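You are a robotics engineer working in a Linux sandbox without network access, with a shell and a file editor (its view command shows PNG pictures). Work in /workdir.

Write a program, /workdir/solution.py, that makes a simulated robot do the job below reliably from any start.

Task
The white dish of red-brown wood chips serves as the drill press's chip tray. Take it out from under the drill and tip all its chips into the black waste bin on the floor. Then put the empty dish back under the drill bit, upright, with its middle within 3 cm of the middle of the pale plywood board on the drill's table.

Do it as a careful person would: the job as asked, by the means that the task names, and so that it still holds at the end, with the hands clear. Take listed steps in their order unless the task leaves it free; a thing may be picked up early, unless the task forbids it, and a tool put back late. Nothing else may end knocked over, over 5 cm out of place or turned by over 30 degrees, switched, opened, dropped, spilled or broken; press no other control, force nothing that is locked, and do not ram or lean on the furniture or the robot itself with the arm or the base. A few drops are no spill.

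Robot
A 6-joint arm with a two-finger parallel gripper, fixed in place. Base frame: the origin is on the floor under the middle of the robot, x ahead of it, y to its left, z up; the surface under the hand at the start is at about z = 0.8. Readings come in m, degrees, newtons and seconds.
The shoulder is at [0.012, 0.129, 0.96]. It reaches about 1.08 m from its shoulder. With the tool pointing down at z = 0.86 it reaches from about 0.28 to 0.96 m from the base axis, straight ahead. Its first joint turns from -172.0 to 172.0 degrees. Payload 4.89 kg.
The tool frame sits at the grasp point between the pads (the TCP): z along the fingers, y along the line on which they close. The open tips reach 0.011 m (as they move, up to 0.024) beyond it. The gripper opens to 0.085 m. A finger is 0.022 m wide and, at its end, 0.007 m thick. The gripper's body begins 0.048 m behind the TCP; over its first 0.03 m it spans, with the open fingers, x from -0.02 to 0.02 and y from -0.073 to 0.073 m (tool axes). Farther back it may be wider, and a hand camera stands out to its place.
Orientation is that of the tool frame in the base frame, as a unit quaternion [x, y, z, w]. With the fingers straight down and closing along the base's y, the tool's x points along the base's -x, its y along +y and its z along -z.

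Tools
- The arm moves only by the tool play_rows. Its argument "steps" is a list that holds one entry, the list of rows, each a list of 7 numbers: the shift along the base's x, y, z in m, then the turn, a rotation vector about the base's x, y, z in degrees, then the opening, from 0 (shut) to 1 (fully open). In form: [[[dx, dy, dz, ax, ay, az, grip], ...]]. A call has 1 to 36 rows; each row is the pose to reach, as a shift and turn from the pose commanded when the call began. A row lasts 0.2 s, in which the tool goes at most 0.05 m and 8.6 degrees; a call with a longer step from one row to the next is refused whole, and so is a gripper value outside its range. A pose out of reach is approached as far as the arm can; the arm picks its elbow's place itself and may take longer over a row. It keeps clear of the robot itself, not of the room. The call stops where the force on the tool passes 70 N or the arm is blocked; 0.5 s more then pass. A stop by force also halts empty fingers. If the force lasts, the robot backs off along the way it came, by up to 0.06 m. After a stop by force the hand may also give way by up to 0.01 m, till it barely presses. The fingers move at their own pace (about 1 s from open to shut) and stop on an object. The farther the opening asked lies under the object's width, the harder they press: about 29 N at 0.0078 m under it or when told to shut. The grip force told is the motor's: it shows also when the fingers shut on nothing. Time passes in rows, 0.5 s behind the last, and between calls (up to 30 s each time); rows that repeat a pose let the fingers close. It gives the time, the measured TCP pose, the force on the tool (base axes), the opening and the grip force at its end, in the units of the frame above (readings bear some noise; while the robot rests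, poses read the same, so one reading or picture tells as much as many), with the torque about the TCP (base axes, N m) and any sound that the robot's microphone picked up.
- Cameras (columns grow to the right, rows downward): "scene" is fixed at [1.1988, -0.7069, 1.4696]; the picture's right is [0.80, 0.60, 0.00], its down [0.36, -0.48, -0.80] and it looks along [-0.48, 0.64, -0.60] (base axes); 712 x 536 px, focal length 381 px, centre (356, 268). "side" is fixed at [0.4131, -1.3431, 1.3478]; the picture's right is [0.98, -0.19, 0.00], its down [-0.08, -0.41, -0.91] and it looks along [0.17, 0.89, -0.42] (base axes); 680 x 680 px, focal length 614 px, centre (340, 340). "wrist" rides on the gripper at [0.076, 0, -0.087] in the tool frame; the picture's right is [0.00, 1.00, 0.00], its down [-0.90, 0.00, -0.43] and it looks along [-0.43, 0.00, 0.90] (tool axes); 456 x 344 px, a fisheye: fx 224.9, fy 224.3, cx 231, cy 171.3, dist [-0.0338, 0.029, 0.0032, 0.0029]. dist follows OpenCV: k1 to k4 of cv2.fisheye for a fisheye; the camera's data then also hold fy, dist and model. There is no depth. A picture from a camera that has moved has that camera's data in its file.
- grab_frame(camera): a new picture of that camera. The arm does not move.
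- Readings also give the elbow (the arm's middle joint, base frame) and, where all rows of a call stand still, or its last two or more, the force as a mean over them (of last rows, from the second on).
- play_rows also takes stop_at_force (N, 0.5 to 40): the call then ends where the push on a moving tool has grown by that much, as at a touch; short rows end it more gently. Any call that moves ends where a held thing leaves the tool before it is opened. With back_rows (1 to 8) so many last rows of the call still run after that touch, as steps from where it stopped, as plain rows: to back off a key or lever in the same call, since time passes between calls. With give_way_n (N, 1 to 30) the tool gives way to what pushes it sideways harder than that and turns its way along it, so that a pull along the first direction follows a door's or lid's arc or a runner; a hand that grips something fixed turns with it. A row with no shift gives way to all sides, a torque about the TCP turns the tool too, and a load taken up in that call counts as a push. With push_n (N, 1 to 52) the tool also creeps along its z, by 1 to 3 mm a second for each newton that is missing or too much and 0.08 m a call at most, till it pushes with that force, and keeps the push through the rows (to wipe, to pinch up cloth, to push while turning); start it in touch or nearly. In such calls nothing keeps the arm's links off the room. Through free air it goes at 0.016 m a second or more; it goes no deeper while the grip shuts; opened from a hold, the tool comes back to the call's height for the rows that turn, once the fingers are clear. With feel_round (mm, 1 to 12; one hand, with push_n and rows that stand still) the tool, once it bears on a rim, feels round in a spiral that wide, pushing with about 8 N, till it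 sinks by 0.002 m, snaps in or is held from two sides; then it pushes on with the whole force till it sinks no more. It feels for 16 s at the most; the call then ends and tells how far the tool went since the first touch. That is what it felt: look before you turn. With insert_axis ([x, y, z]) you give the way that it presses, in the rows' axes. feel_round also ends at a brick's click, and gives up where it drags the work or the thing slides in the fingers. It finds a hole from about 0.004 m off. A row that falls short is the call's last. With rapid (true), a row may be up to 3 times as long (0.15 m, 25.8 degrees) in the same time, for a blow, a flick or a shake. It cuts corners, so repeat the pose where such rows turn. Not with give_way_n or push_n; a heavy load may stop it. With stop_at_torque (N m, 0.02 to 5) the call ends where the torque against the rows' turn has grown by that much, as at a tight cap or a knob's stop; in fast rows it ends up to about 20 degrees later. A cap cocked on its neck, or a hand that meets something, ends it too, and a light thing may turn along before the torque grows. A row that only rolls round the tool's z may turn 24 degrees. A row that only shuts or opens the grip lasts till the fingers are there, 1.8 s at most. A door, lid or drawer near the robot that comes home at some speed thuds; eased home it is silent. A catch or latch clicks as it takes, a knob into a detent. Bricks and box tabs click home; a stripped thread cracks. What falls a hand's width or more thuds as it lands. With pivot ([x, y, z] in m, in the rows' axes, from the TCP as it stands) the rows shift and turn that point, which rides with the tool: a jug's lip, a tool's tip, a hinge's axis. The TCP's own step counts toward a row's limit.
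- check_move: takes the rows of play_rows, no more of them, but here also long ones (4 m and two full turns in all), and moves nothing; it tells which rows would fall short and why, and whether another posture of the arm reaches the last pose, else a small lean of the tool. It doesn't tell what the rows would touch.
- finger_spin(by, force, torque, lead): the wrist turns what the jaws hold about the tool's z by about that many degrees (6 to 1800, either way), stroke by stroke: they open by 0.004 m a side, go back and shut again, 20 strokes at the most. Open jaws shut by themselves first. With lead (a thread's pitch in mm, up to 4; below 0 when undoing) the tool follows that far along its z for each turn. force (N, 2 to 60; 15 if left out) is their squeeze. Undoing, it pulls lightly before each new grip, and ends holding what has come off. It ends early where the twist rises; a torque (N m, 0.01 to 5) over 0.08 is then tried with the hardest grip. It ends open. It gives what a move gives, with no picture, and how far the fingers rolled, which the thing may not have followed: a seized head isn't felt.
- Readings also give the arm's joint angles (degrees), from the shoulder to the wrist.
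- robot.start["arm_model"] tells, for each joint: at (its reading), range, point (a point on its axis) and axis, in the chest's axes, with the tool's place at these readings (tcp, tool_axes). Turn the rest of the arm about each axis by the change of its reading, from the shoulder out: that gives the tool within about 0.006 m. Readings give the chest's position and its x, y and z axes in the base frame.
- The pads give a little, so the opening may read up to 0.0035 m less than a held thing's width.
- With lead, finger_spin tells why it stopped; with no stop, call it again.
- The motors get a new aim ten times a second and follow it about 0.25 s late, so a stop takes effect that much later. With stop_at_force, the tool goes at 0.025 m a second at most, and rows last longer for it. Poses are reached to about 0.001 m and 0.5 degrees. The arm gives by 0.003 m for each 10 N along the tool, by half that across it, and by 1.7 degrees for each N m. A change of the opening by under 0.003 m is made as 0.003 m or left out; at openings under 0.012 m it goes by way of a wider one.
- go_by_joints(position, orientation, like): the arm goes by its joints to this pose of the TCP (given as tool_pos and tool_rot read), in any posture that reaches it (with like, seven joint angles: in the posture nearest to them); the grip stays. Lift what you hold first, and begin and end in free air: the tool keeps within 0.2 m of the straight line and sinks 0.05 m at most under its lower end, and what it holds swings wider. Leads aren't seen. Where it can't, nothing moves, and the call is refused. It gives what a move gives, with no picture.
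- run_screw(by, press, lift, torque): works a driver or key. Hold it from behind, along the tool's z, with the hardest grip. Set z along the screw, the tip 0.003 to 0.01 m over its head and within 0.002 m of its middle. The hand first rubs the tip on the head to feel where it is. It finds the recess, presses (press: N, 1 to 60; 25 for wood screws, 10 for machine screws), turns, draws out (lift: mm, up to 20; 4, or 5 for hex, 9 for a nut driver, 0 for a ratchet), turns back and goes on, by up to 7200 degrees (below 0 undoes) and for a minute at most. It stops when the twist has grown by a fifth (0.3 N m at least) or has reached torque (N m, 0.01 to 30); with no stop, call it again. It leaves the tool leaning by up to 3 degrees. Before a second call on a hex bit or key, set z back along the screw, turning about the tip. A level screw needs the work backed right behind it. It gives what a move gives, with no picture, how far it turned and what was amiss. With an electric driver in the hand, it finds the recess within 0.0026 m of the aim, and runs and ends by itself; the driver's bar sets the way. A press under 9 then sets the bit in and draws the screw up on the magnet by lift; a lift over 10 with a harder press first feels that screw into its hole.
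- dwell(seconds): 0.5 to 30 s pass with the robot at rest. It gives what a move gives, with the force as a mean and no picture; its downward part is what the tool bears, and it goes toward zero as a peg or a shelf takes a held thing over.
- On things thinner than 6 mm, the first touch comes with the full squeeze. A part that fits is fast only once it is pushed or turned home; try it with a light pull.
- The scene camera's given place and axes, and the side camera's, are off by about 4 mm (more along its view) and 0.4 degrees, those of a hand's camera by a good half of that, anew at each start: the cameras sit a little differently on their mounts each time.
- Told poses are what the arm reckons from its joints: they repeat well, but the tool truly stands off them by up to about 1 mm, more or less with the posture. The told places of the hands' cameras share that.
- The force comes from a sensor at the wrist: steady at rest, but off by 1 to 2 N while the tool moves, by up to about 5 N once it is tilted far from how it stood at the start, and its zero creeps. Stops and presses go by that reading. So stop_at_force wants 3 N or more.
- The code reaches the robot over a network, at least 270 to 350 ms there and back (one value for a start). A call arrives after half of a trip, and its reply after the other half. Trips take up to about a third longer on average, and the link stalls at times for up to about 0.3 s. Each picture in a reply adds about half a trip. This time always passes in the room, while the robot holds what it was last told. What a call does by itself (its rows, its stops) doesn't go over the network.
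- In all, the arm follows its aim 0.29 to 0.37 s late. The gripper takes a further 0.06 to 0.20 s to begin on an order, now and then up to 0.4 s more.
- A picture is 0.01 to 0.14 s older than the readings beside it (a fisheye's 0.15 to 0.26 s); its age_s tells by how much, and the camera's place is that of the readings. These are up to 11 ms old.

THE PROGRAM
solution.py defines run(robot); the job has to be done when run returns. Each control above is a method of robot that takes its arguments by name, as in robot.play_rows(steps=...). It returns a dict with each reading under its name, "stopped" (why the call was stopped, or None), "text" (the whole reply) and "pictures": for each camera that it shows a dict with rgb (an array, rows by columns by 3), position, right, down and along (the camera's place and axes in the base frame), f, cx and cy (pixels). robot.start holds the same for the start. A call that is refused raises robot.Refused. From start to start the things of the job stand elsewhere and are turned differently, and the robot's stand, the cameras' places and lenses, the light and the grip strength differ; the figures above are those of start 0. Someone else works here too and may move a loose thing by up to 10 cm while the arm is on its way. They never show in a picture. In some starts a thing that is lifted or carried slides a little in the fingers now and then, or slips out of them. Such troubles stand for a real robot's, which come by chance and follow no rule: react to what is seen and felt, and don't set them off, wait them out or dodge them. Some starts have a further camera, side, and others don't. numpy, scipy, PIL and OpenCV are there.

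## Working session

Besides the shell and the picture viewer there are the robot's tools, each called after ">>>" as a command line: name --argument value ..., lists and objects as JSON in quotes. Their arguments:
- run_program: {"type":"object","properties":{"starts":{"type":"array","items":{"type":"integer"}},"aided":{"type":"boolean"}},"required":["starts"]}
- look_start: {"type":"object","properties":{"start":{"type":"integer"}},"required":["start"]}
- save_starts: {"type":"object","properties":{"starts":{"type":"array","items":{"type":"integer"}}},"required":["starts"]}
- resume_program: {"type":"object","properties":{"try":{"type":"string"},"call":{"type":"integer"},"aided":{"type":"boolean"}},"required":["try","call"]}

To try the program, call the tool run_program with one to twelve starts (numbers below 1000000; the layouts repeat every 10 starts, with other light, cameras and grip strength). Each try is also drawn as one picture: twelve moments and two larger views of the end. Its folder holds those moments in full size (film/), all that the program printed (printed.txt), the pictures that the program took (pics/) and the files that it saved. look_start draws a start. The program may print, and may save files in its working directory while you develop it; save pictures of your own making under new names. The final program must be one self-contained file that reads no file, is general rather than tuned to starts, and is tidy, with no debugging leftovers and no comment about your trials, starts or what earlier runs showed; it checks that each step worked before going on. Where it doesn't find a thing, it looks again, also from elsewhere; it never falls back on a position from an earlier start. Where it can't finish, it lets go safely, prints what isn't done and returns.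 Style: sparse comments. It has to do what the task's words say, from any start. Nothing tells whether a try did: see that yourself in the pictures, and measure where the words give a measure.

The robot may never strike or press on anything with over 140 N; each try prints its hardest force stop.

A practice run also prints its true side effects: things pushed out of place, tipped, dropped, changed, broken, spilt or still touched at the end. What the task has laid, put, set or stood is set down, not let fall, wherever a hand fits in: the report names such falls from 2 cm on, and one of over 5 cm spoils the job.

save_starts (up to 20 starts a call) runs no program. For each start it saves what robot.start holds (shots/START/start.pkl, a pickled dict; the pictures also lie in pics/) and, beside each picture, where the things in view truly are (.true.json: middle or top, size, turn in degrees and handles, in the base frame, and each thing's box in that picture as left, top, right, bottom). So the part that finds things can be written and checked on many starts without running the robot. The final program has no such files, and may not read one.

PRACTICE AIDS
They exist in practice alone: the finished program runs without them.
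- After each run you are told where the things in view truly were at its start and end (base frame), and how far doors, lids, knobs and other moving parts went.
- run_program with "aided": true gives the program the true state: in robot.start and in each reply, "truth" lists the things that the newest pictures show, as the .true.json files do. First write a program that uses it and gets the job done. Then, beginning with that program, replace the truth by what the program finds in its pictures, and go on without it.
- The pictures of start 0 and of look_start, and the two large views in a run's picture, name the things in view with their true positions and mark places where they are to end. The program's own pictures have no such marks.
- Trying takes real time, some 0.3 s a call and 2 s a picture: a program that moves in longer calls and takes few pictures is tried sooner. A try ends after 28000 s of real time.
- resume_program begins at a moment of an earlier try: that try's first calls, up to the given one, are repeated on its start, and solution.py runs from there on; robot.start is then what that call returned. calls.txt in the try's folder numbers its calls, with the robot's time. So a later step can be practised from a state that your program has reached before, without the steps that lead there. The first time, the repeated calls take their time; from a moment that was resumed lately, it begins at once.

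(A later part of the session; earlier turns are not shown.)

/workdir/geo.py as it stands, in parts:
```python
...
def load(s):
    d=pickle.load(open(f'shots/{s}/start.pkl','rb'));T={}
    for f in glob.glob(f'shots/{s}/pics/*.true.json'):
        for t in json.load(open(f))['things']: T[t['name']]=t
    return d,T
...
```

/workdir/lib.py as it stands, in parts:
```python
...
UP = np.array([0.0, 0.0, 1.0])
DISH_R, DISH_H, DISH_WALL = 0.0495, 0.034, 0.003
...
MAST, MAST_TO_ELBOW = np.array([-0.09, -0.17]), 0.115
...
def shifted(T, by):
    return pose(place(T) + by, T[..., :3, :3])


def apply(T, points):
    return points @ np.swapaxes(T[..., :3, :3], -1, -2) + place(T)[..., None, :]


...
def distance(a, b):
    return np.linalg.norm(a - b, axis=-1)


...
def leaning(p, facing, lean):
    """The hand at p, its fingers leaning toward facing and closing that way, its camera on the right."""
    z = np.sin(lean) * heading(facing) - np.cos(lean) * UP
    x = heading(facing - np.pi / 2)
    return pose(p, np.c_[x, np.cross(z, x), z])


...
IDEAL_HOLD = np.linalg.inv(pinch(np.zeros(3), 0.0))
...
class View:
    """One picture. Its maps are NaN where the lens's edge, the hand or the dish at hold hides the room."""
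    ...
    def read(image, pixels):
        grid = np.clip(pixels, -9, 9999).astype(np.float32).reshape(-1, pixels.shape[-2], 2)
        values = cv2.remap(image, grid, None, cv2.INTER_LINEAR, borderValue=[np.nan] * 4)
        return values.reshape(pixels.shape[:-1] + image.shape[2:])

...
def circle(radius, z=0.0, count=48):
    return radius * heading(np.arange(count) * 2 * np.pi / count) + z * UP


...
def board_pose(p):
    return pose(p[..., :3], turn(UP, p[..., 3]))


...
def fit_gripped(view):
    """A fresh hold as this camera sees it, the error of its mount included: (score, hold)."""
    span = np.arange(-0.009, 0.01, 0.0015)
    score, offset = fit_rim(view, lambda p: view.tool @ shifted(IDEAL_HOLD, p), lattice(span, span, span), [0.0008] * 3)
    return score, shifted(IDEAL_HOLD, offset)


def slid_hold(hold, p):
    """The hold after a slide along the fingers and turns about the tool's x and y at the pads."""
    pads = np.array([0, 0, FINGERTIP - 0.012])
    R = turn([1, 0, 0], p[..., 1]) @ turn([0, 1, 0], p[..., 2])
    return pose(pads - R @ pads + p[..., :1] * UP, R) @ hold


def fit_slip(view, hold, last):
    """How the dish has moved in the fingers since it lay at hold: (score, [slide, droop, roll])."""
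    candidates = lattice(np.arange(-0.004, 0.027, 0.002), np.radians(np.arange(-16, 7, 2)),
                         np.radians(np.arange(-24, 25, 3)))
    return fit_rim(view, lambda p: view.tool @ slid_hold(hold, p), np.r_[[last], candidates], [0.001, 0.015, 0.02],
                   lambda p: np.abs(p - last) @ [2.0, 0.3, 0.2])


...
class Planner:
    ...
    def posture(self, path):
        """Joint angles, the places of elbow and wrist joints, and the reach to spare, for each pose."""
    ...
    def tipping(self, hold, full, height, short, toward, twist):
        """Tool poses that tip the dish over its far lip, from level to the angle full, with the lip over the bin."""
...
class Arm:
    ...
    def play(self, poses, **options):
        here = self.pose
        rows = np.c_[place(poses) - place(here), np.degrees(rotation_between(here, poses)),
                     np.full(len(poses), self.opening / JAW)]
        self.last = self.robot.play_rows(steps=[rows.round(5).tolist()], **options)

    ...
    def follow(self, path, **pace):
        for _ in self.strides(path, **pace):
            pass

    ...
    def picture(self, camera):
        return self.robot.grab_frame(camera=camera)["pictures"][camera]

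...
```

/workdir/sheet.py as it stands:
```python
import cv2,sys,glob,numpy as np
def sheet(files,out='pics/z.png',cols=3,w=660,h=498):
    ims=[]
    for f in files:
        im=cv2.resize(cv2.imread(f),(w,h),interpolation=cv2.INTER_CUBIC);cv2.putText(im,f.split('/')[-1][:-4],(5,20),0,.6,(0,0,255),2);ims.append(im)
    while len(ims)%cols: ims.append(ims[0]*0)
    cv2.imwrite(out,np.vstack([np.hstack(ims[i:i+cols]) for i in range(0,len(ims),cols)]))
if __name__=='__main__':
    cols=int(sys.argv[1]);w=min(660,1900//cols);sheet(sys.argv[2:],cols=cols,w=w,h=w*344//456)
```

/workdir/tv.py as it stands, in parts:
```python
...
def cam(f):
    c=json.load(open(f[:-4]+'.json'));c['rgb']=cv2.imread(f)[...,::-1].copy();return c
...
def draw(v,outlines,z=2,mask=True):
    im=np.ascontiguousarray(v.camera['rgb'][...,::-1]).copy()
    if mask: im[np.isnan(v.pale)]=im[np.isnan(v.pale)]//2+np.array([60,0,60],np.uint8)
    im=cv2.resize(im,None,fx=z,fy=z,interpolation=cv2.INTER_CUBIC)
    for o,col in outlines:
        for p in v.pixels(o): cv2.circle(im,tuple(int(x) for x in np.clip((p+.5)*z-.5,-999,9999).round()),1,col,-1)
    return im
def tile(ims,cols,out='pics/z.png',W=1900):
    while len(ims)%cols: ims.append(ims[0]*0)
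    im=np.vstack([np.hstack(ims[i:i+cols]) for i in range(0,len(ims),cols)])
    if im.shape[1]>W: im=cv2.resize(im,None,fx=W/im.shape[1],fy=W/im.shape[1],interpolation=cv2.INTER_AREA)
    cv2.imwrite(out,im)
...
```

>>> run_program --starts '[0,1]' --aided true

```text
start 0: the program ran to its end; ended at 182 s after 74 calls; force stops 0; side effects: none; picture: runs/006_start0/film.png
truly, at the start (base frame, m): oil dish middle [0.564, 0.591, 0.999], turned -45.0 degrees; waste bin middle [0.758, -0.218, 0.175], turned -62.0 degrees; plywood backer board top [0.619, 0.478, 0.982], turned -45.0 degrees; drill press switch middle [0.572, 0.441, 1.332], turned to -25.0 degrees (shut -25.0, open 25.0); quill lock lever middle [0.575, 0.54, 1.28], turned to 70.0 degrees (shut 0.0, open 70.0); drill quill middle [0.636, 0.495, 1.289], slid to 0.0 (shut 0.0, open 0.06); drill chuck middle [0.636, 0.495, 1.181], turned to 0.0 degrees (shut 0.0, open 360.0)
truly, at the end (base frame, m): oil dish middle [0.504, 0.154, 0.817], turned -168.0 degrees; waste bin middle [0.758, -0.218, 0.175], turned -62.0 degrees; plywood backer board top [0.621, 0.479, 0.982], turned -46.0 degrees; drill press switch middle [0.572, 0.441, 1.332], turned to -25.0 degrees (shut -25.0, open 25.0); quill lock lever middle [0.575, 0.54, 1.28], turned to 70.0 degrees (shut 0.0, open 70.0); drill chuck middle [0.636, 0.495, 1.181], turned to 0.0 degrees (shut 0.0, open 360.0); drill quill middle [0.636, 0.495, 1.289], slid to 0.0 (shut 0.0, open 0.06); plywood board middle [0.621, 0.478, 0.978], turned -46.0 degrees; feed handle middle [0.747, 0.455, 1.327], turned to 0.0 degrees (shut 0.0, open 170.0); grip mat middle [0.637, 0.474, 0.972], its own corners [[0.398, 0.526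, 0.972], [0.68, 0.242, 0.972], [0.837, 0.379, 0.972], [0.61, 0.736, 0.972]], 100% lying open; drill press table middle [0.637, 0.487, 0.954], slid to 0.0 (shut 0.0, open 0.04)
truly, parts that move: drill press switch turns from -25 (shut) to 25 (open) degrees: -25 at the start, -25 to -25 on the way, -25 at the end; quill lock lever turns from 0 (shut) to 70 (open) degrees: 70 at the start, 70 to 70 on the way, 70 at the end; drill quill slides from 0 (shut) to 60 (open) mm: 0 at the start, 0 to 0 on the way, 0 at the end; drill chuck turns from 0 (shut) to 360 (open) degrees: 0 at the start, 0 to 0 on the way, 0 at the end; feed handle turns from 0 (shut) to 170 (open) degrees: 0 at the start, 0 to 0 on the way, 0 at the end; drill press table slides from 0 (shut) to 40 (open) mm: 0 at the start, 0 to 0 on the way, 0 at the end; table crank turns from 0 (shut) to 1800 (open) degrees: 0 at the start, 0 to 0 on the way, 0 at the end; support roller turns from 0 (shut) to 360 (open) degrees: -0 at the start, -0 to -0 on the way, -0 at the end
gripped 0.53 off [-1.1 -3.2 -2.7] w 0.0064 f 28.4 true rel [ -0.1 -35.9  28.7] tilt 1 foot 0.8
lift_out [39] t=72 [0.467 0.174 0.829]
   [42] fit_slip 0.52 slide 0.5 [-0.3 -0.6] est rel [ -0.2 -36.2  32.4] w 0.0064 true rel [  0.4 -36.   29. ] tilt 1 foot 0.85 at [0.47 0.17 0.88]
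empty [42] t=76 [0.467 0.173 0.879]
go_to_bin [42] t=76 [0.467 0.173 0.879]
   pour [0.34 0.  ] [250.  40.] way 0.46
   [44] fit_slip 0.41 slide -0.2 [-0.3  0. ] est rel [  0.  -36.2  31.6] w 0.0064 true rel [ -0.5 -35.7  28.5] tilt 2 foot 0.815 at [0.64 0.05 0.84]
   [44] spot_bin 0.60 [ 0.7575 -0.2188  0.    ] err [-0.5 -0.8]
   [46] fit_slip 0.39 slide -0.5 [0.  0.1] est rel [  0.  -36.3  31.2] w 0.0064 true rel [ -0.1 -35.8  28.4] tilt 2 foot 0.658 at [ 0.73 -0.09  0.69]
   [46] spot_bin 0.42 [ 0.755  -0.2188  0.    ] err [-3.  -0.8]
   [51] fit_slip 0.30 slide -0.2 [0.  0.7] est rel [  0.2 -36.3  31.4] w 0.0064 true rel [  0.2 -35.8  28.6] tilt 2 foot 0.658 at [ 0.73 -0.09  0.69]
   [51] chips_seen 0.0042
go_to_bin [51] t=106 [ 0.725 -0.094  0.688]
   pour [0.38 0.  ] [250.  40.] way 0.04
   [53] fit_slip 0.28 slide -0.5 [-0.1  0.2] est rel [  0.1 -36.3  31.2] w 0.0064 true rel [  0.2 -35.4  28.8] tilt 1 foot 0.698 at [ 0.72 -0.1   0.73]
   [53] spot_bin 0.46 [ 0.7562 -0.2188  0.    ] err [-1.8 -0.8]
   [59] fit_slip 0.27 slide -0.5 [-0.2  0.3] est rel [  0.1 -36.2  31.3] w 0.0064 true rel [  0.  -35.7  28.2] tilt 1 foot 0.699 at [ 0.72 -0.1   0.73]
   [59] chips_seen 0.0049
go_to_bin [59] t=132 [ 0.722 -0.1    0.728]
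   pour [0.38  0.025] [250.  40.] way 0.02
   [61] fit_slip 0.29 slide -1.2 [-0.2 -0.4] est rel [ -0.2 -36.2  30.6] w 0.0064 true rel [ -0.3 -36.2  28.6] tilt 2 foot 0.697 at [ 0.7  -0.09  0.73]
   [61] spot_bin 0.42 [ 0.7537 -0.22    0.    ] err [-4.3 -2. ]
   [68] fit_slip 0.28 slide -1.5 [-0.3 -0.6] est rel [ -0.2 -36.2  30.4] w 0.0064 true rel [  0.  -35.5  28.9] tilt 2 foot 0.697 at [ 0.7  -0.09  0.73]
   [68] chips_seen 0.0027
   !! empty Trouble chips stay in the dish
Not done: the chips aren't in the bin, as chips stay in the dish.
give_up [68] t=161 [ 0.699 -0.092  0.727]
rest [68] t=161 [ 0.699 -0.092  0.727]
   [70] fit_slip 0.31 slide -2.5 [-0.9  0. ] est rel [  0.  -36.   29.7] w 0.0064 true rel [  0.6 -35.3  29. ] tilt 3 foot 0.812 at [0.5  0.2  0.84]
set_down [70] t=166 [0.503 0.197 0.842]
   [71] stopped in row 13: the force on the tool changed by as much as was asked; the commanded po [-1.4, 0.2, 0.6] 0.0064 []
END t=182 calls 74 returned False

start 1: the program ran to its end; ended at 13 s after 4 calls; force stops 0; side effects: none; picture: runs/006_start1/film.png
truly, at the start (base frame, m): oil dish middle [0.021, 0.698, 0.999], turned 0.0 degrees; waste bin middle [0.836, 0.269, 0.175], turned -111.0 degrees; plywood backer board top [0.05, 0.726, 0.982], turned 0.0 degrees; drill press switch middle [0.043, 0.667, 1.332], turned to -25.0 degrees (shut -25.0, open 25.0); drill quill middle [0.05, 0.75, 1.289], slid to 0.0 (shut 0.0, open 0.06); quill lock lever middle [-0.026, 0.739, 1.28], turned to 70.0 degrees (shut 0.0, open 70.0); drill chuck middle [0.05, 0.75, 1.181], turned to 0.0 degrees (shut 0.0, open 360.0); feed handle middle [0.156, 0.8, 1.327], turned to 0.0 degrees (shut 0.0, open 170.0)
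truly, at the end (base frame, m): oil dish middle [0.021, 0.698, 0.999], turned 0.0 degrees; waste bin middle [0.836, 0.269, 0.175], turned -111.0 degrees; plywood backer board top [0.05, 0.726, 0.982], turned 0.0 degrees; drill press switch middle [0.043, 0.667, 1.332], turned to -25.0 degrees (shut -25.0, open 25.0); quill lock lever middle [-0.026, 0.739, 1.28], turned to 70.0 degrees (shut 0.0, open 70.0); drill chuck middle [0.05, 0.75, 1.181], turned to 0.0 degrees (shut 0.0, open 360.0); drill quill middle [0.05, 0.75, 1.289], slid to 0.0 (shut 0.0, open 0.06); plywood board middle [0.051, 0.726, 0.978], turned 0.0 degrees; grip mat middle [0.065, 0.735, 0.972], its own corners [[-0.14, 0.602, 0.972], [0.261, 0.602, 0.972], [0.273, 0.81, 0.972], [-0.14, 0.9, 0.972]], 100% lying open; feed handle middle [0.156, 0.8, 1.327], turned to 0.0 degrees (shut 0.0, open 170.0); drill press table middle [0.056, 0.745, 0.954], slid to 0.0 (shut 0.0, open 0.04)
truly, parts that move: drill press switch turns from -25 (shut) to 25 (open) degrees: -25 at the start, -25 to -25 on the way, -25 at the end; drill quill slides from 0 (shut) to 60 (open) mm: 0 at the start, 0 to 0 on the way, 0 at the end; quill lock lever turns from 0 (shut) to 70 (open) degrees: 70 at the start, 70 to 70 on the way, 70 at the end; drill chuck turns from 0 (shut) to 360 (open) degrees: 0 at the start, 0 to 0 on the way, 0 at the end; feed handle turns from 0 (shut) to 170 (open) degrees: 0 at the start, 0 to 0 on the way, 0 at the end; drill press table slides from 0 (shut) to 40 (open) mm: 0 at the start, 0 to 0 on the way, 0 at the end
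find_board [1] t=2 [0.127 0.367 1.297]
   [1] spot_board 0.65 [ 0.062   0.712   0.968  -0.0136] err [ 12. -14. -14.]
   [3]  [-0.6, -0.3, -0.1] 0.0213 ["out of reach, approached as far as the arm can: row 15 (row 15: the arm would meet the robot's body; short by 0.007 m and 8.0 degrees)"]
   !! find_board Trouble the arm was stopped on its way
Not done: the chips aren't in the bin, as the arm was stopped on its way.
give_up [3] t=11 [0.046 0.436 1.227]
   [4]  [-0.2, 0.2, 0.2] 0.0213 ["out of reach, approached as far as the arm can: row 4 (row 4: the arm would meet the robot's body; short by 0.006 m and 7.0 degrees)"]
   !! give_up Trouble the arm was stopped on its way
The dish couldn't be stood down safely.
END t=13 calls 4 returned False
```

```bash
cd /workdir && head -45 runs/006_start0/printed.txt | cut -c1-200; ls runs/006_start0 runs/006_start0/pics | grep -v json | tr '\n' ' '; python3 sheet.py 5 runs/006_start0/pics/*wrist.png
```

```text
find_board [1] t=2 [0.309 0.235 1.3  ]
   [1] spot_board 0.30 [ 0.632   0.442   0.997  -0.7692] err [ 13. -36.  15.]
   [3] spot_board 0.40 [ 0.624   0.478   0.973  -0.7637] err [ 5.  0. -9.]
   [3] fit_board 0.72 [ 0.6305  0.485   0.973  -0.7912] err [11.5  7.  -9. ]
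   [5] fit_board 0.75 [ 0.6285  0.483   0.975  -0.7937] err [ 9.5  5.  -7. ]
   [5] is_bare True
find_bin [5] t=12 [0.471 0.363 1.143]
   [7] spot_bin 0.67 [ 0.76   -0.2138  0.    ] err [2.  4.2]
   [7] spot_chips 0.86 [0.5685 0.608  0.975 ] err [ 4.5 17. ]
   [7] fit_standing 0.83 [0.569  0.6083 0.975 ] err [ 5.  17.3]
take [7] t=12 [0.471 0.363 1.143]
   [9] spot_chips 0.99 [0.564  0.5933 0.975 ] err [0.  2.3]
   [9] fit_standing 0.78 [0.5693 0.598  0.975 ] err [5.3 7. ]
   [11] spot_chips 1.00 [0.5643 0.588  0.975 ] err [ 0.3 -3. ]
   [11] fit_standing 0.54 [0.5685 0.5988 0.975 ] err [4.5 7.8]
close_on [11] t=20 [0.522 0.552 1.046]
   [13] stopped in row 8: the force on the tool changed by as much as was asked; the commanded pos [0.5, 0.0, 1.1] 0.0211 []
   [16] fit_gripped 0.52 off [-1.5 -1.3 -2.2] w 0.0055 f 28.0 true rel [ -0.7 -35.8  30.9] tilt 0 foot 0.982
lift_out [16] t=29 [0.534 0.564 1.012]
   [19] fit_slip 0.46 slide 0.2 [0. 0.] est rel [  0.  -36.3  31.9] w 0.0055 true rel [ -0.2 -35.2  31. ] tilt 0 foot 0.992 at [0.47 0.5  1.02]
   [21] fit_slip 0.45 slide -0.5 [-0.4  0. ] est rel [  0.  -36.2  31.5] w 0.0055 true rel [ -0.2 -35.8  31.3] tilt 0 foot 1.032 at [0.42 0.45 1.06]
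empty [21] t=38 [0.422 0.452 1.062]
go_to_bin [21] t=38 [0.422 0.452 1.062]
   pour [0.34 0.  ] [250.  40.] way 0.80
   [23] fit_slip 0.54 slide 1.8 [-0.4  1.3] est rel [  0.4 -36.2  33.7] w 0.0055 true rel [ -0.7 -35.8  31.1] tilt 0 foot 1.032 at [0.52 0.28 1.06]
   [25] fit_slip 0.56 slide 7.0 [0.9 5. ] est rel [  1.7 -36.6  38.1] w 0.0055 true rel [ -0.2 -35.5  31.4] tilt 0 foot 0.949 at [0.6  0.14 0.98]
   !! go_to_bin Slid 
rest [25] t=47 [0.598 0.144 0.979]
   [27] fit_slip 0.57 slide 6.0 [0.9 6.3] est rel [  2.2 -36.6  37. ] w 0.0055 true rel [ -1.3 -36.6  30.7] tilt 4 foot 0.815 at [0.46 0.17 0.85]
set_down [27] t=51 [0.459 0.169 0.85 ]
   [28] stopped in row 16: the force on the tool changed by as much as was asked; the commanded po [-0.1, 0.1, -0.9] 0.0055 []
take [30] t=60 [0.444 0.172 0.868]
   [32] spot_chips 1.00 [0.5105 0.1565 0.793 ] err [6.5 0.5]
   [32] fit_standing 0.67 [0.5128 0.1537 0.793 ] err [ 8.8 -2.3]
   [34] spot_chips 1.00 [0.5078 0.1587 0.793 ] err [3.8 2.7]
   [34] fit_standing 0.69 [0.5123 0.1537 0.793 ] err [ 8.3 -2.3]
close_on [34] t=63 [0.454 0.181 0.865]
   [36] stopped in row 6: the force on the tool changed by as much as was asked; the commanded pos [-1.1, -0.2, 1.5] 0.0209 []
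   [39] fit_gripped 0.53 off [-1.1 -3.2 -2.7] w 0.0064 f 28.4 true rel [ -0.1 -35.9  28.7] tilt 1 foot 0.8
lift_out [39] t=72 [0.467 0.174 0.829]
   [42] fit_slip 0.52 slide 0.5 [-0.3 -0.6] est rel [ -0.2 -36.2  32.4] w 0.0064 true rel [  0.4 -36.   29. ] tilt 1 foot 0.85 at [0.47 0.17 0.88]
empty [42] t=76 [0.467 0.173 0.879]
go_to_bin [42] t=76 [0.467 0.173 0.879]
   pour [0.34 0.  ] [250.  40.] way 0.46
   [44] fit_slip 0.41 slide -0.2 [-0.3  0. ] est rel [  0.  -36.2  31.6] w 0.0064 true rel [ -0.5 -35.7  28.5] tilt 2 foot 0.815 at [0.64 0.05 0.84]
runs/006_start0: calls.txt film film.png pics printed.txt rec.pkl solution.py  runs/006_start0/pics: 000_scene.png 000_side.png 000_wrist.png 004_wrist.png 006_wrist.png 007_scene.png 008_side.png 010_wrist.png 013_wrist.png 019_wrist.png 023_wrist.png 026_wrist.png 028_wrist.png 031_wrist.png 033_wrist.png 040_wrist.png 042_wrist.png 048_wrist.png 052_wrist.png 055_wrist.png 057_wrist.png 065_wrist.png 067_wrist.png 076_wrist.png 078_wrist.png 088_wrist.png 090_wrist.png 
```

View /workdir/pics/z.png

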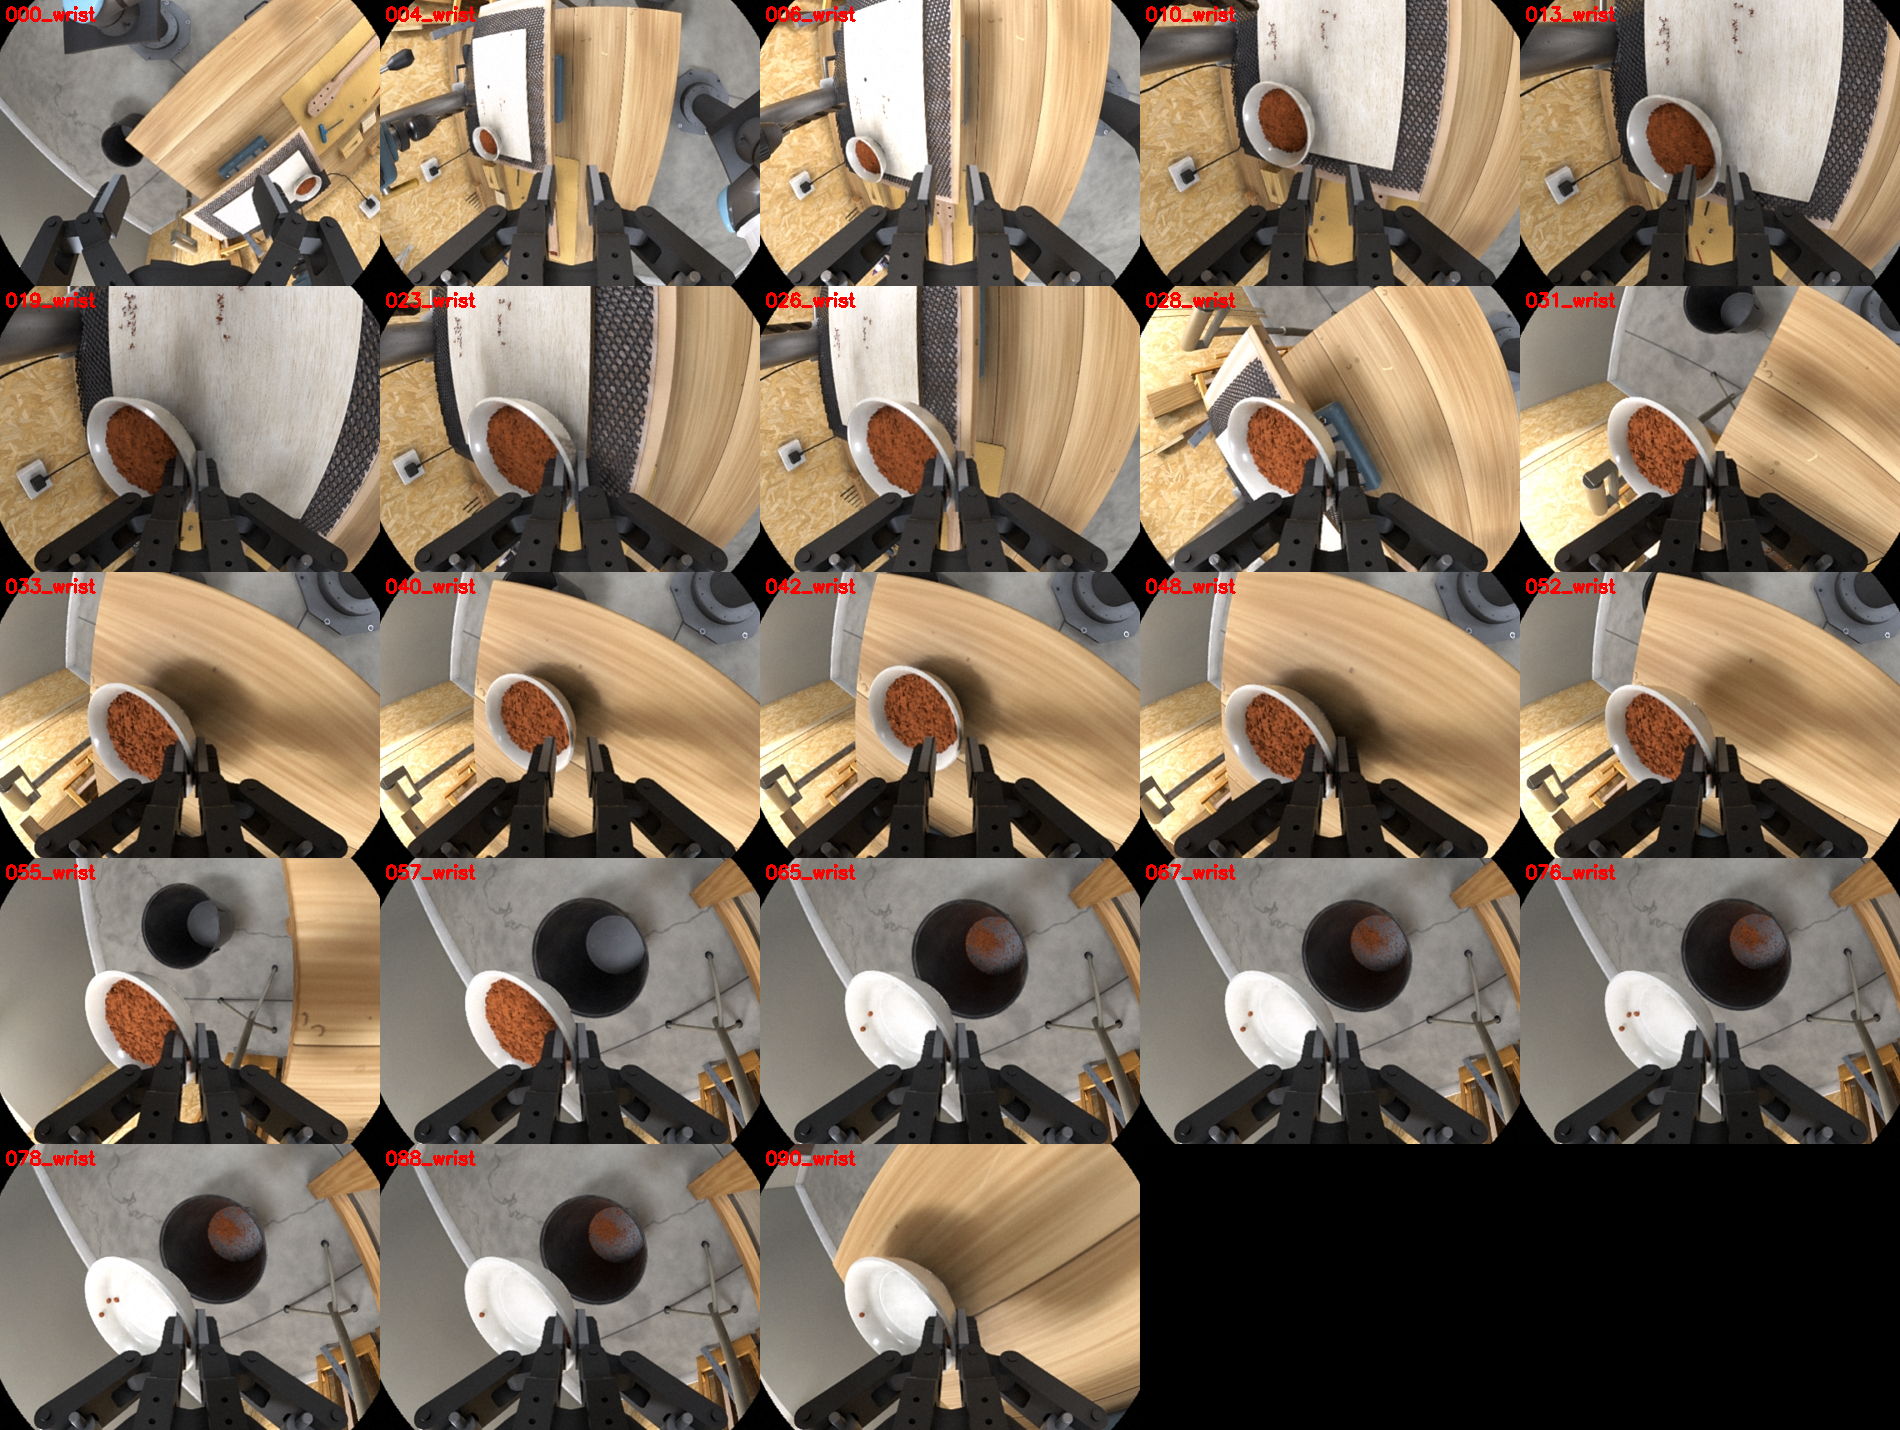

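```bash
cd /workdir && cat runs/006_start0/calls.txt | sed -n 40,56p; cat > t8.py <<'EOF'
from tv import *
d,T=load(1);k=Planner(d);print(k.side, d['arm_model']['point'])
for lean in (12,13,20):
    P=leaning(np.array([0.046,0.436,1.227]),np.pi/2-0.0136,np.radians(lean));q,j,_=k.posture(P[None]);print(np.degrees(q),j[0,0],distance(j[0,0,:2],MAST))
# triangulate the mast
A=[];b=[]
rec=pickle.load(open('runs/006_start0/rec.pkl','rb'));fs=sorted(glob.glob('runs/006_start0/pics/*.png'))[3:]
assert len(rec)==len(fs)
V={r['n']:View(cam(f),r['tool']) for r,f in zip(rec,fs) if r['camera']=='wrist'}
sc,H0=fit_gripped(V[16]);ims=[];p=np.zeros(3)
for n in (16,19,23,25,27,44):
    v=V[n];sc,p=fit_slip(v,H0,p);H=slid_hold(H0,p)
    ims.append(draw(v,[(apply(v.tool@H,circle(DISH_R,DISH_H-.001,64)),(255,0,0)),(apply(v.tool@H,circle(DISH_R-DISH_WALL,DISH_H,64)),(255,0,0)),(apply(v.tool@H0,circle(DISH_R,DISH_H-.001,64)),(0,200,0))],5,False)[600:1400,450:1300])
tile(ims,3)
EOF
python3 t8.py
```

```text
40 74.3 s play_rows
41 76.3 s play_rows
42 76.6 s grab_frame
43 80.7 s play_rows
44 81.0 s grab_frame
45 84.8 s play_rows
46 85.2 s grab_frame
47 90.1 s play_rows
48 96.9 s play_rows
49 99.2 s dwell
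50 105.8 s play_rows
51 106.2 s grab_frame
52 108.8 s play_rows
53 109.1 s grab_frame
54 114.3 s play_rows
55 118.6 s play_rows
56 123.0 s play_rows
[0.     0.138  0.138  0.007  0.007  0.134  0.1341] [[0.06, 0.0, 0.0], [-0.0578, 0.0719, 0.0], [-0.0578, 0.0719, 0.0], [-0.0015, -0.0874, 0.4114], [0.1831, 0.2152, 0.5788], [0.0747, 0.2813, 0.5788], [0.1267, 0.3667, 0.4787]]
[[  71.8647  -16.4959   95.2585   90.2311   86.4441 -106.9989]] [ 0.0158 -0.1124  1.3675] 0.12046493349838867
[[  71.6676  -17.101    96.0472   91.3601   86.1099 -107.13  ]] [ 0.0141 -0.1163  1.3662] 0.11709037751338562
[[  70.178   -21.2409  101.5768   99.3218   83.5929 -107.9703]] [ 0.0012 -0.1424  1.3561] 0.09531314161177337
```

View /workdir/pics/z.png

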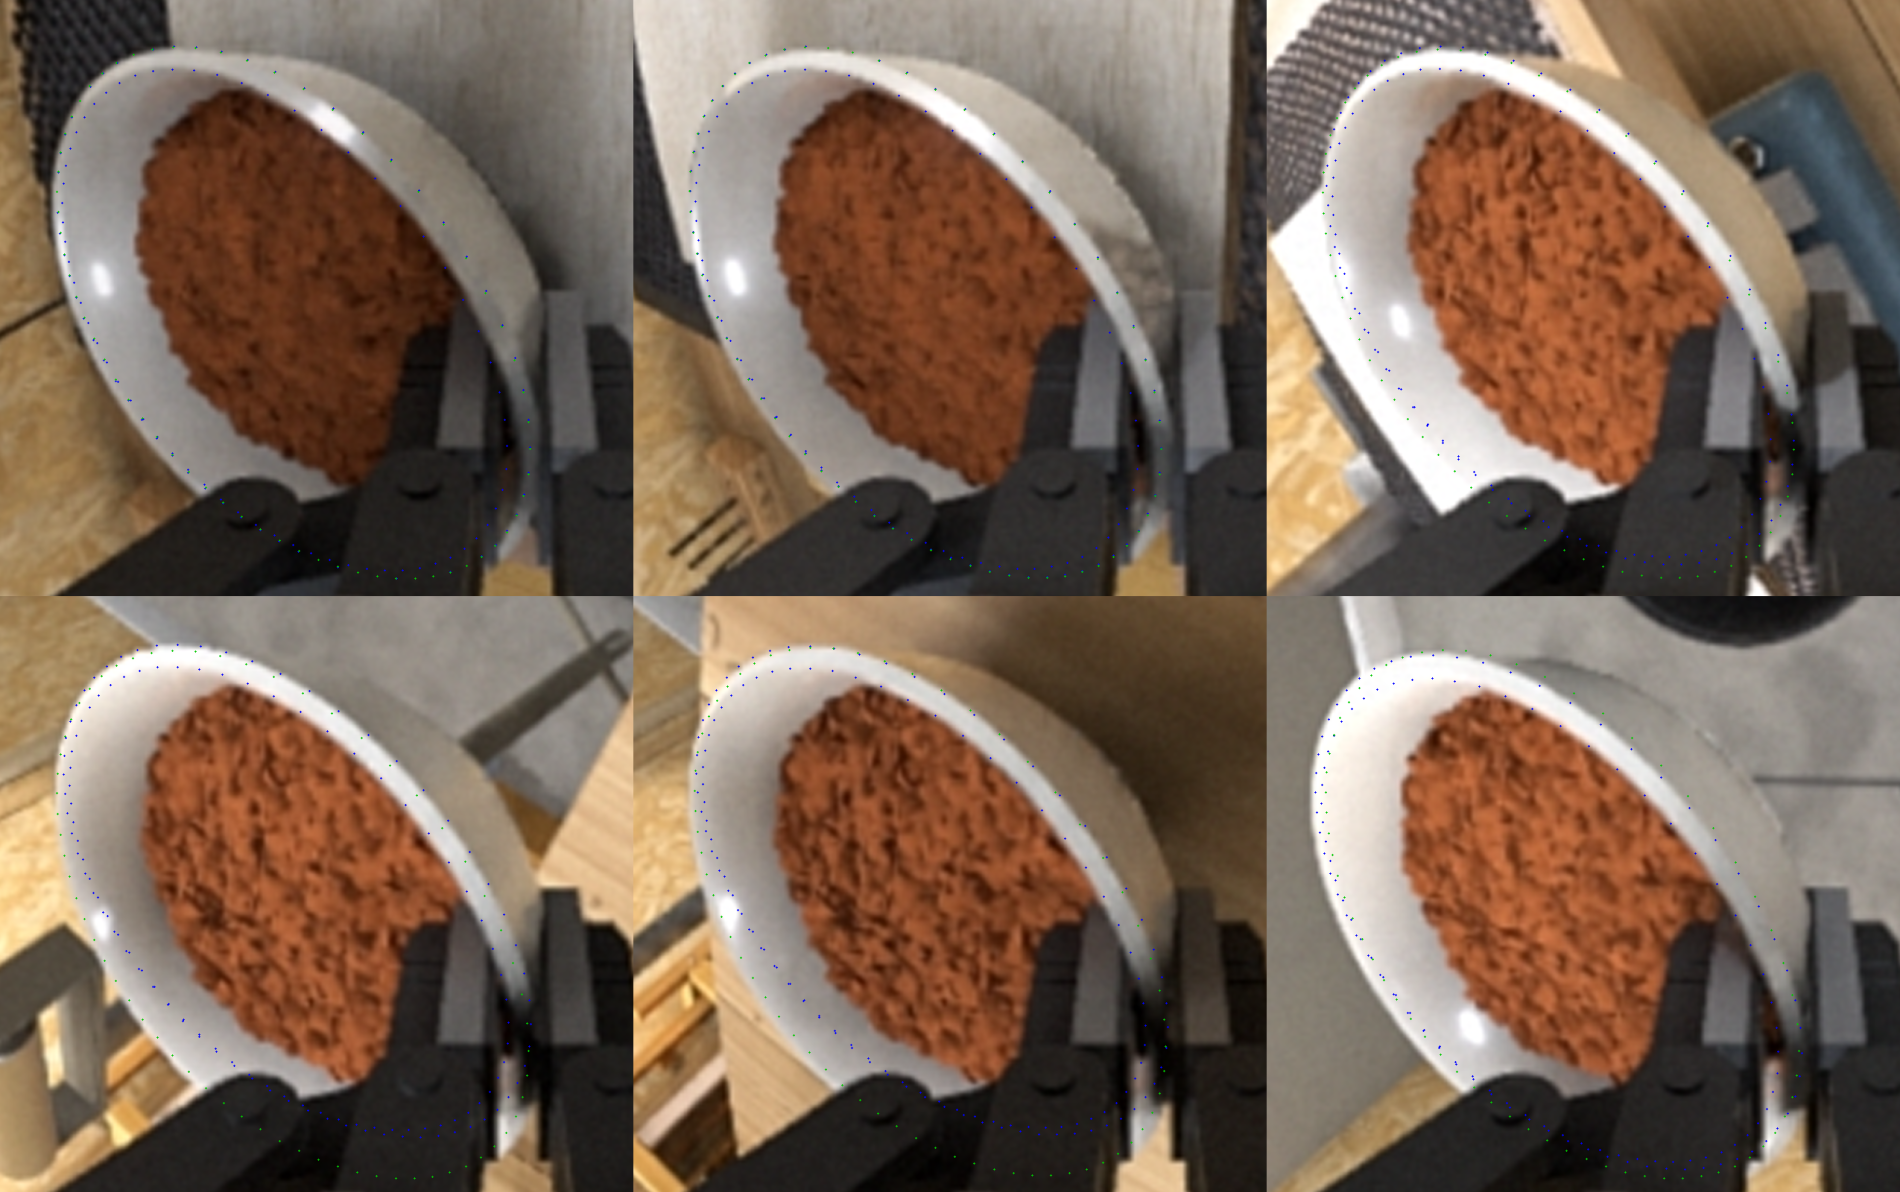

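```bash
cd /workdir && cat > dev/x1.py <<'EOF'

def run(robot):
    arm = Arm(robot); arm.opening = 0
    arm.last = robot.dwell(seconds=0.5)
    plan = Planner(START)
    plan.board = board_pose(np.array([0.619, 0.478, 0.982, -np.pi/4])); plan.bin = np.array([0.758, -0.218, 0])
    tip = plan.tipping(IDEAL_HOLD, np.radians(133), 0.34, 0, np.radians(250), np.radians(40))
    arm.follow(tip[:10], speed=0.1, spin=25)
    arm.follow(tip[10:16], speed=0.1, spin=15); arm.picture("wrist")
    arm.follow(tip[16:], speed=0.1, spin=15); arm.picture("wrist")
    robot.dwell(seconds=3); arm.picture("wrist")
    T = arm.pose
    for amp in (0.01, 0.025, 0.045):
        arm.play(np.array([shifted(T, amp * UP * k) for k in (1, 0, 1, 0, 1, 0, 1, 0)])); print(amp, arm.last["text"][:300]); arm.picture("wrist")
    arm.follow(tip[:9:-1], speed=0.12); arm.picture("wrist")
    arm.follow(tip[9::-1], speed=0.12); arm.picture("wrist")
EOF
python3 - <<'EOF'
import pickle
d=pickle.load(open('/workdir/shots/0/start.pkl','rb'))
open('/workdir/solution.py','w').write(open('/workdir/lib.py').read()+'\nSTART=%r\n'%{k:d[k] for k in ('arm_model','chest position')}+open('/workdir/dev/x1.py').read())
EOF
```

```text
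(no output)
```

>>> resume_program --try "runs/006_start0" --call 46 --aided true

```text
start 0: the program ran to its end; ended at 125 s after 18 calls; force stops 0; side effects: oil dish is still touched; picture: runs/007_start0/film.png
truly, at the start (base frame, m): oil dish middle [0.564, 0.591, 0.999], turned -45.0 degrees; waste bin middle [0.758, -0.218, 0.175], turned -62.0 degrees; plywood backer board top [0.619, 0.478, 0.982], turned -45.0 degrees; drill press switch middle [0.572, 0.441, 1.332], turned to -25.0 degrees (shut -25.0, open 25.0); quill lock lever middle [0.575, 0.54, 1.28], turned to 70.0 degrees (shut 0.0, open 70.0); drill quill middle [0.636, 0.495, 1.289], slid to 0.0 (shut 0.0, open 0.06); drill chuck middle [0.636, 0.495, 1.181], turned to 0.0 degrees (shut 0.0, open 360.0)
truly, at the end (base frame, m): oil dish middle [0.727, -0.144, 0.677], turned -167.0 degrees; waste bin middle [0.758, -0.218, 0.175], turned -62.0 degrees; plywood backer board top [0.621, 0.479, 0.982], turned -46.0 degrees; support roller middle [0.893, 0.208, 0.962], turned to -0.0 degrees (shut 0.0, open 360.0)
truly, parts that move: drill press switch turns from -25 (shut) to 25 (open) degrees: -25 at the start, -25 to -25 on the way, -25 at the end; quill lock lever turns from 0 (shut) to 70 (open) degrees: 70 at the start, 70 to 70 on the way, 70 at the end; drill quill slides from 0 (shut) to 60 (open) mm: 0 at the start, 0 to 0 on the way, 0 at the end; drill chuck turns from 0 (shut) to 360 (open) degrees: 0 at the start, 0 to 0 on the way, 0 at the end; feed handle turns from 0 (shut) to 170 (open) degrees: 0 at the start, 0 to 0 on the way, 0 at the end; drill press table slides from 0 (shut) to 40 (open) mm: 0 at the start, 0 to 0 on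 the way, 0 at the end; table crank turns from 0 (shut) to 1800 (open) degrees: 0 at the start, 0 to 0 on the way, 0 at the end; support roller turns from 0 (shut) to 360 (open) degrees: -0 at the start, -0 to -0 on the way, -0 at the end
0.01 time_s: 107.9
tool_pos: [0.7294, -0.256, 0.7636]
tool_rot: [0.189, 0.558, 0.765, 0.26]
contact_force: [1.9, -4.3, -2.8]
wrist_torque: [-0.07, -0.09, 0.19]
width: 0.0064
grasp_force: 27.9
joint angles: [-50.9, 90.1, 0.0, 32.4, -21.6, 22.2, -142.1]
elbow: [0.3329, -0.3251, 0.9591]
joints allow a turn 
0.025 time_s: 111.0
tool_pos: [0.7293, -0.2562, 0.7637]
tool_rot: [0.189, 0.558, 0.765, 0.26]
contact_force: [2.1, -4.4, -2.6]
wrist_torque: [-0.08, -0.08, 0.22]
width: 0.0064
grasp_force: 28.1
joint angles: [-50.9, 90.1, 0.0, 32.4, -21.6, 22.3, -142.1]
elbow: [0.3329, -0.3251, 0.9591]
joints allow a turn
0.045 time_s: 114.2
tool_pos: [0.7293, -0.2564, 0.7636]
tool_rot: [0.19, 0.555, 0.767, 0.261]
contact_force: [1.8, -4.6, -2.5]
wrist_torque: [-0.11, -0.06, 0.21]
width: 0.0064
grasp_force: 28.2
joint angles: [-50.9, 90.5, 0.0, 32.0, -22.6, 22.3, -142.9]
elbow: [0.333, -0.3249, 0.956]
joints allow a turn a
```

```bash
cd /workdir && ls runs/007_start0/pics | grep png | tr '\n' ' '; python3 - <<'EOF'
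from tv import *
fs=sorted(glob.glob('runs/007_start0/pics/*wrist.png'))[-8:]
tile([cv2.resize(cv2.imread(f)[0:260,60:330],None,fx=2,fy=2,interpolation=cv2.INTER_CUBIC) for f in fs],4)
EOF
```

```text
059_wrist.png 065_wrist.png 067_wrist.png 070_wrist.png 072_wrist.png 075_wrist.png 077_wrist.png 080_wrist.png 082_wrist.png 
```

View /workdir/pics/z.png

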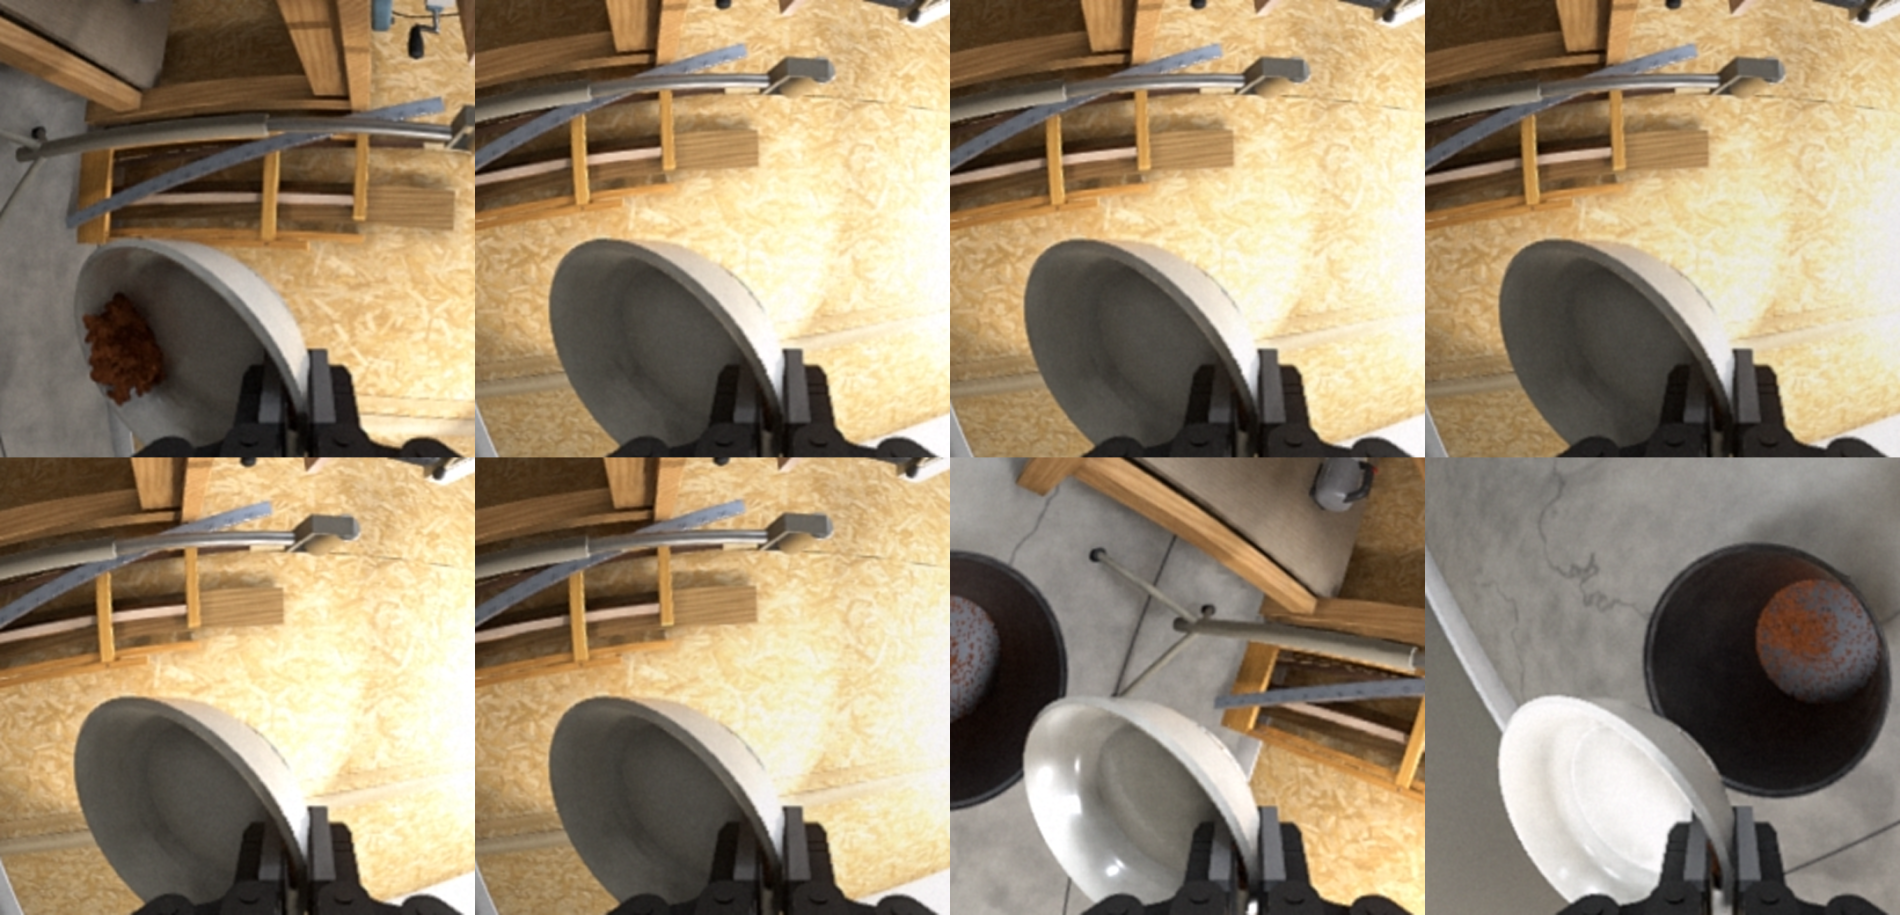

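View /workdir/runs/006_start0/film.png

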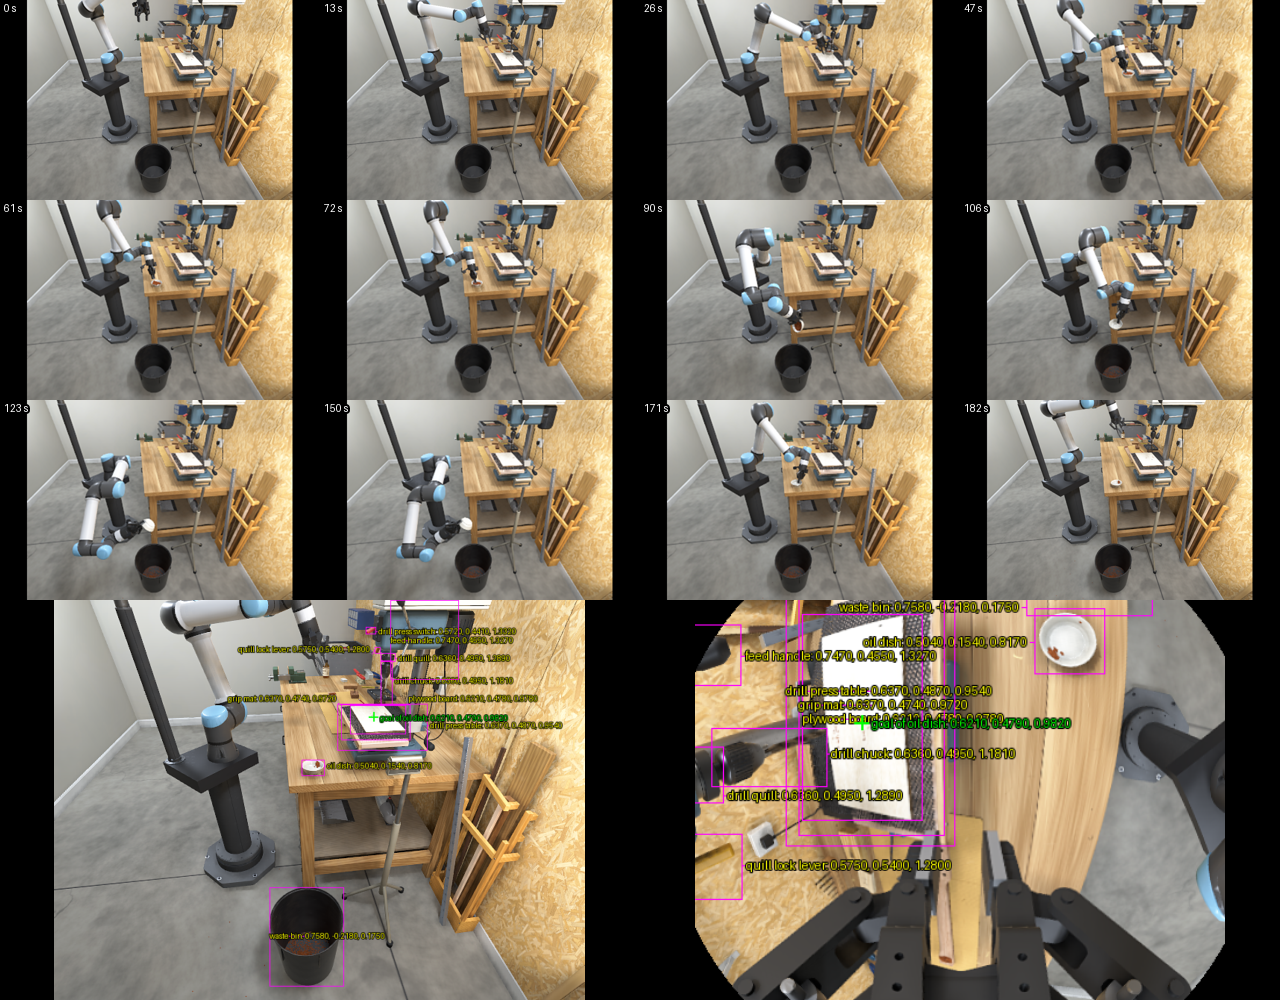

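```bash
cd /workdir && ls runs/006_start0/film; python3 - <<'EOF'
from tv import *
fs=['runs/006_start0/pics/%03d_wrist.png'%k for k in (65,76,88,90)]+['runs/007_start0/pics/%03d_wrist.png'%k for k in (67,77,80,82)]+['runs/004_start4/pics/%03d_wrist.png'%k for k in (44,63,66,69)]
tile([cv2.resize(cv2.imread(f)[110:290,90:270],None,fx=3,fy=3,interpolation=cv2.INTER_CUBIC) for f in fs],4)
EOF
```

```text
00_0s.png
01_13s.png
02_26s.png
03_47s.png
04_61s.png
05_72s.png
06_90s.png
07_106s.png
08_123s.png
09_150s.png
10_171s.png
11_182s.png
```

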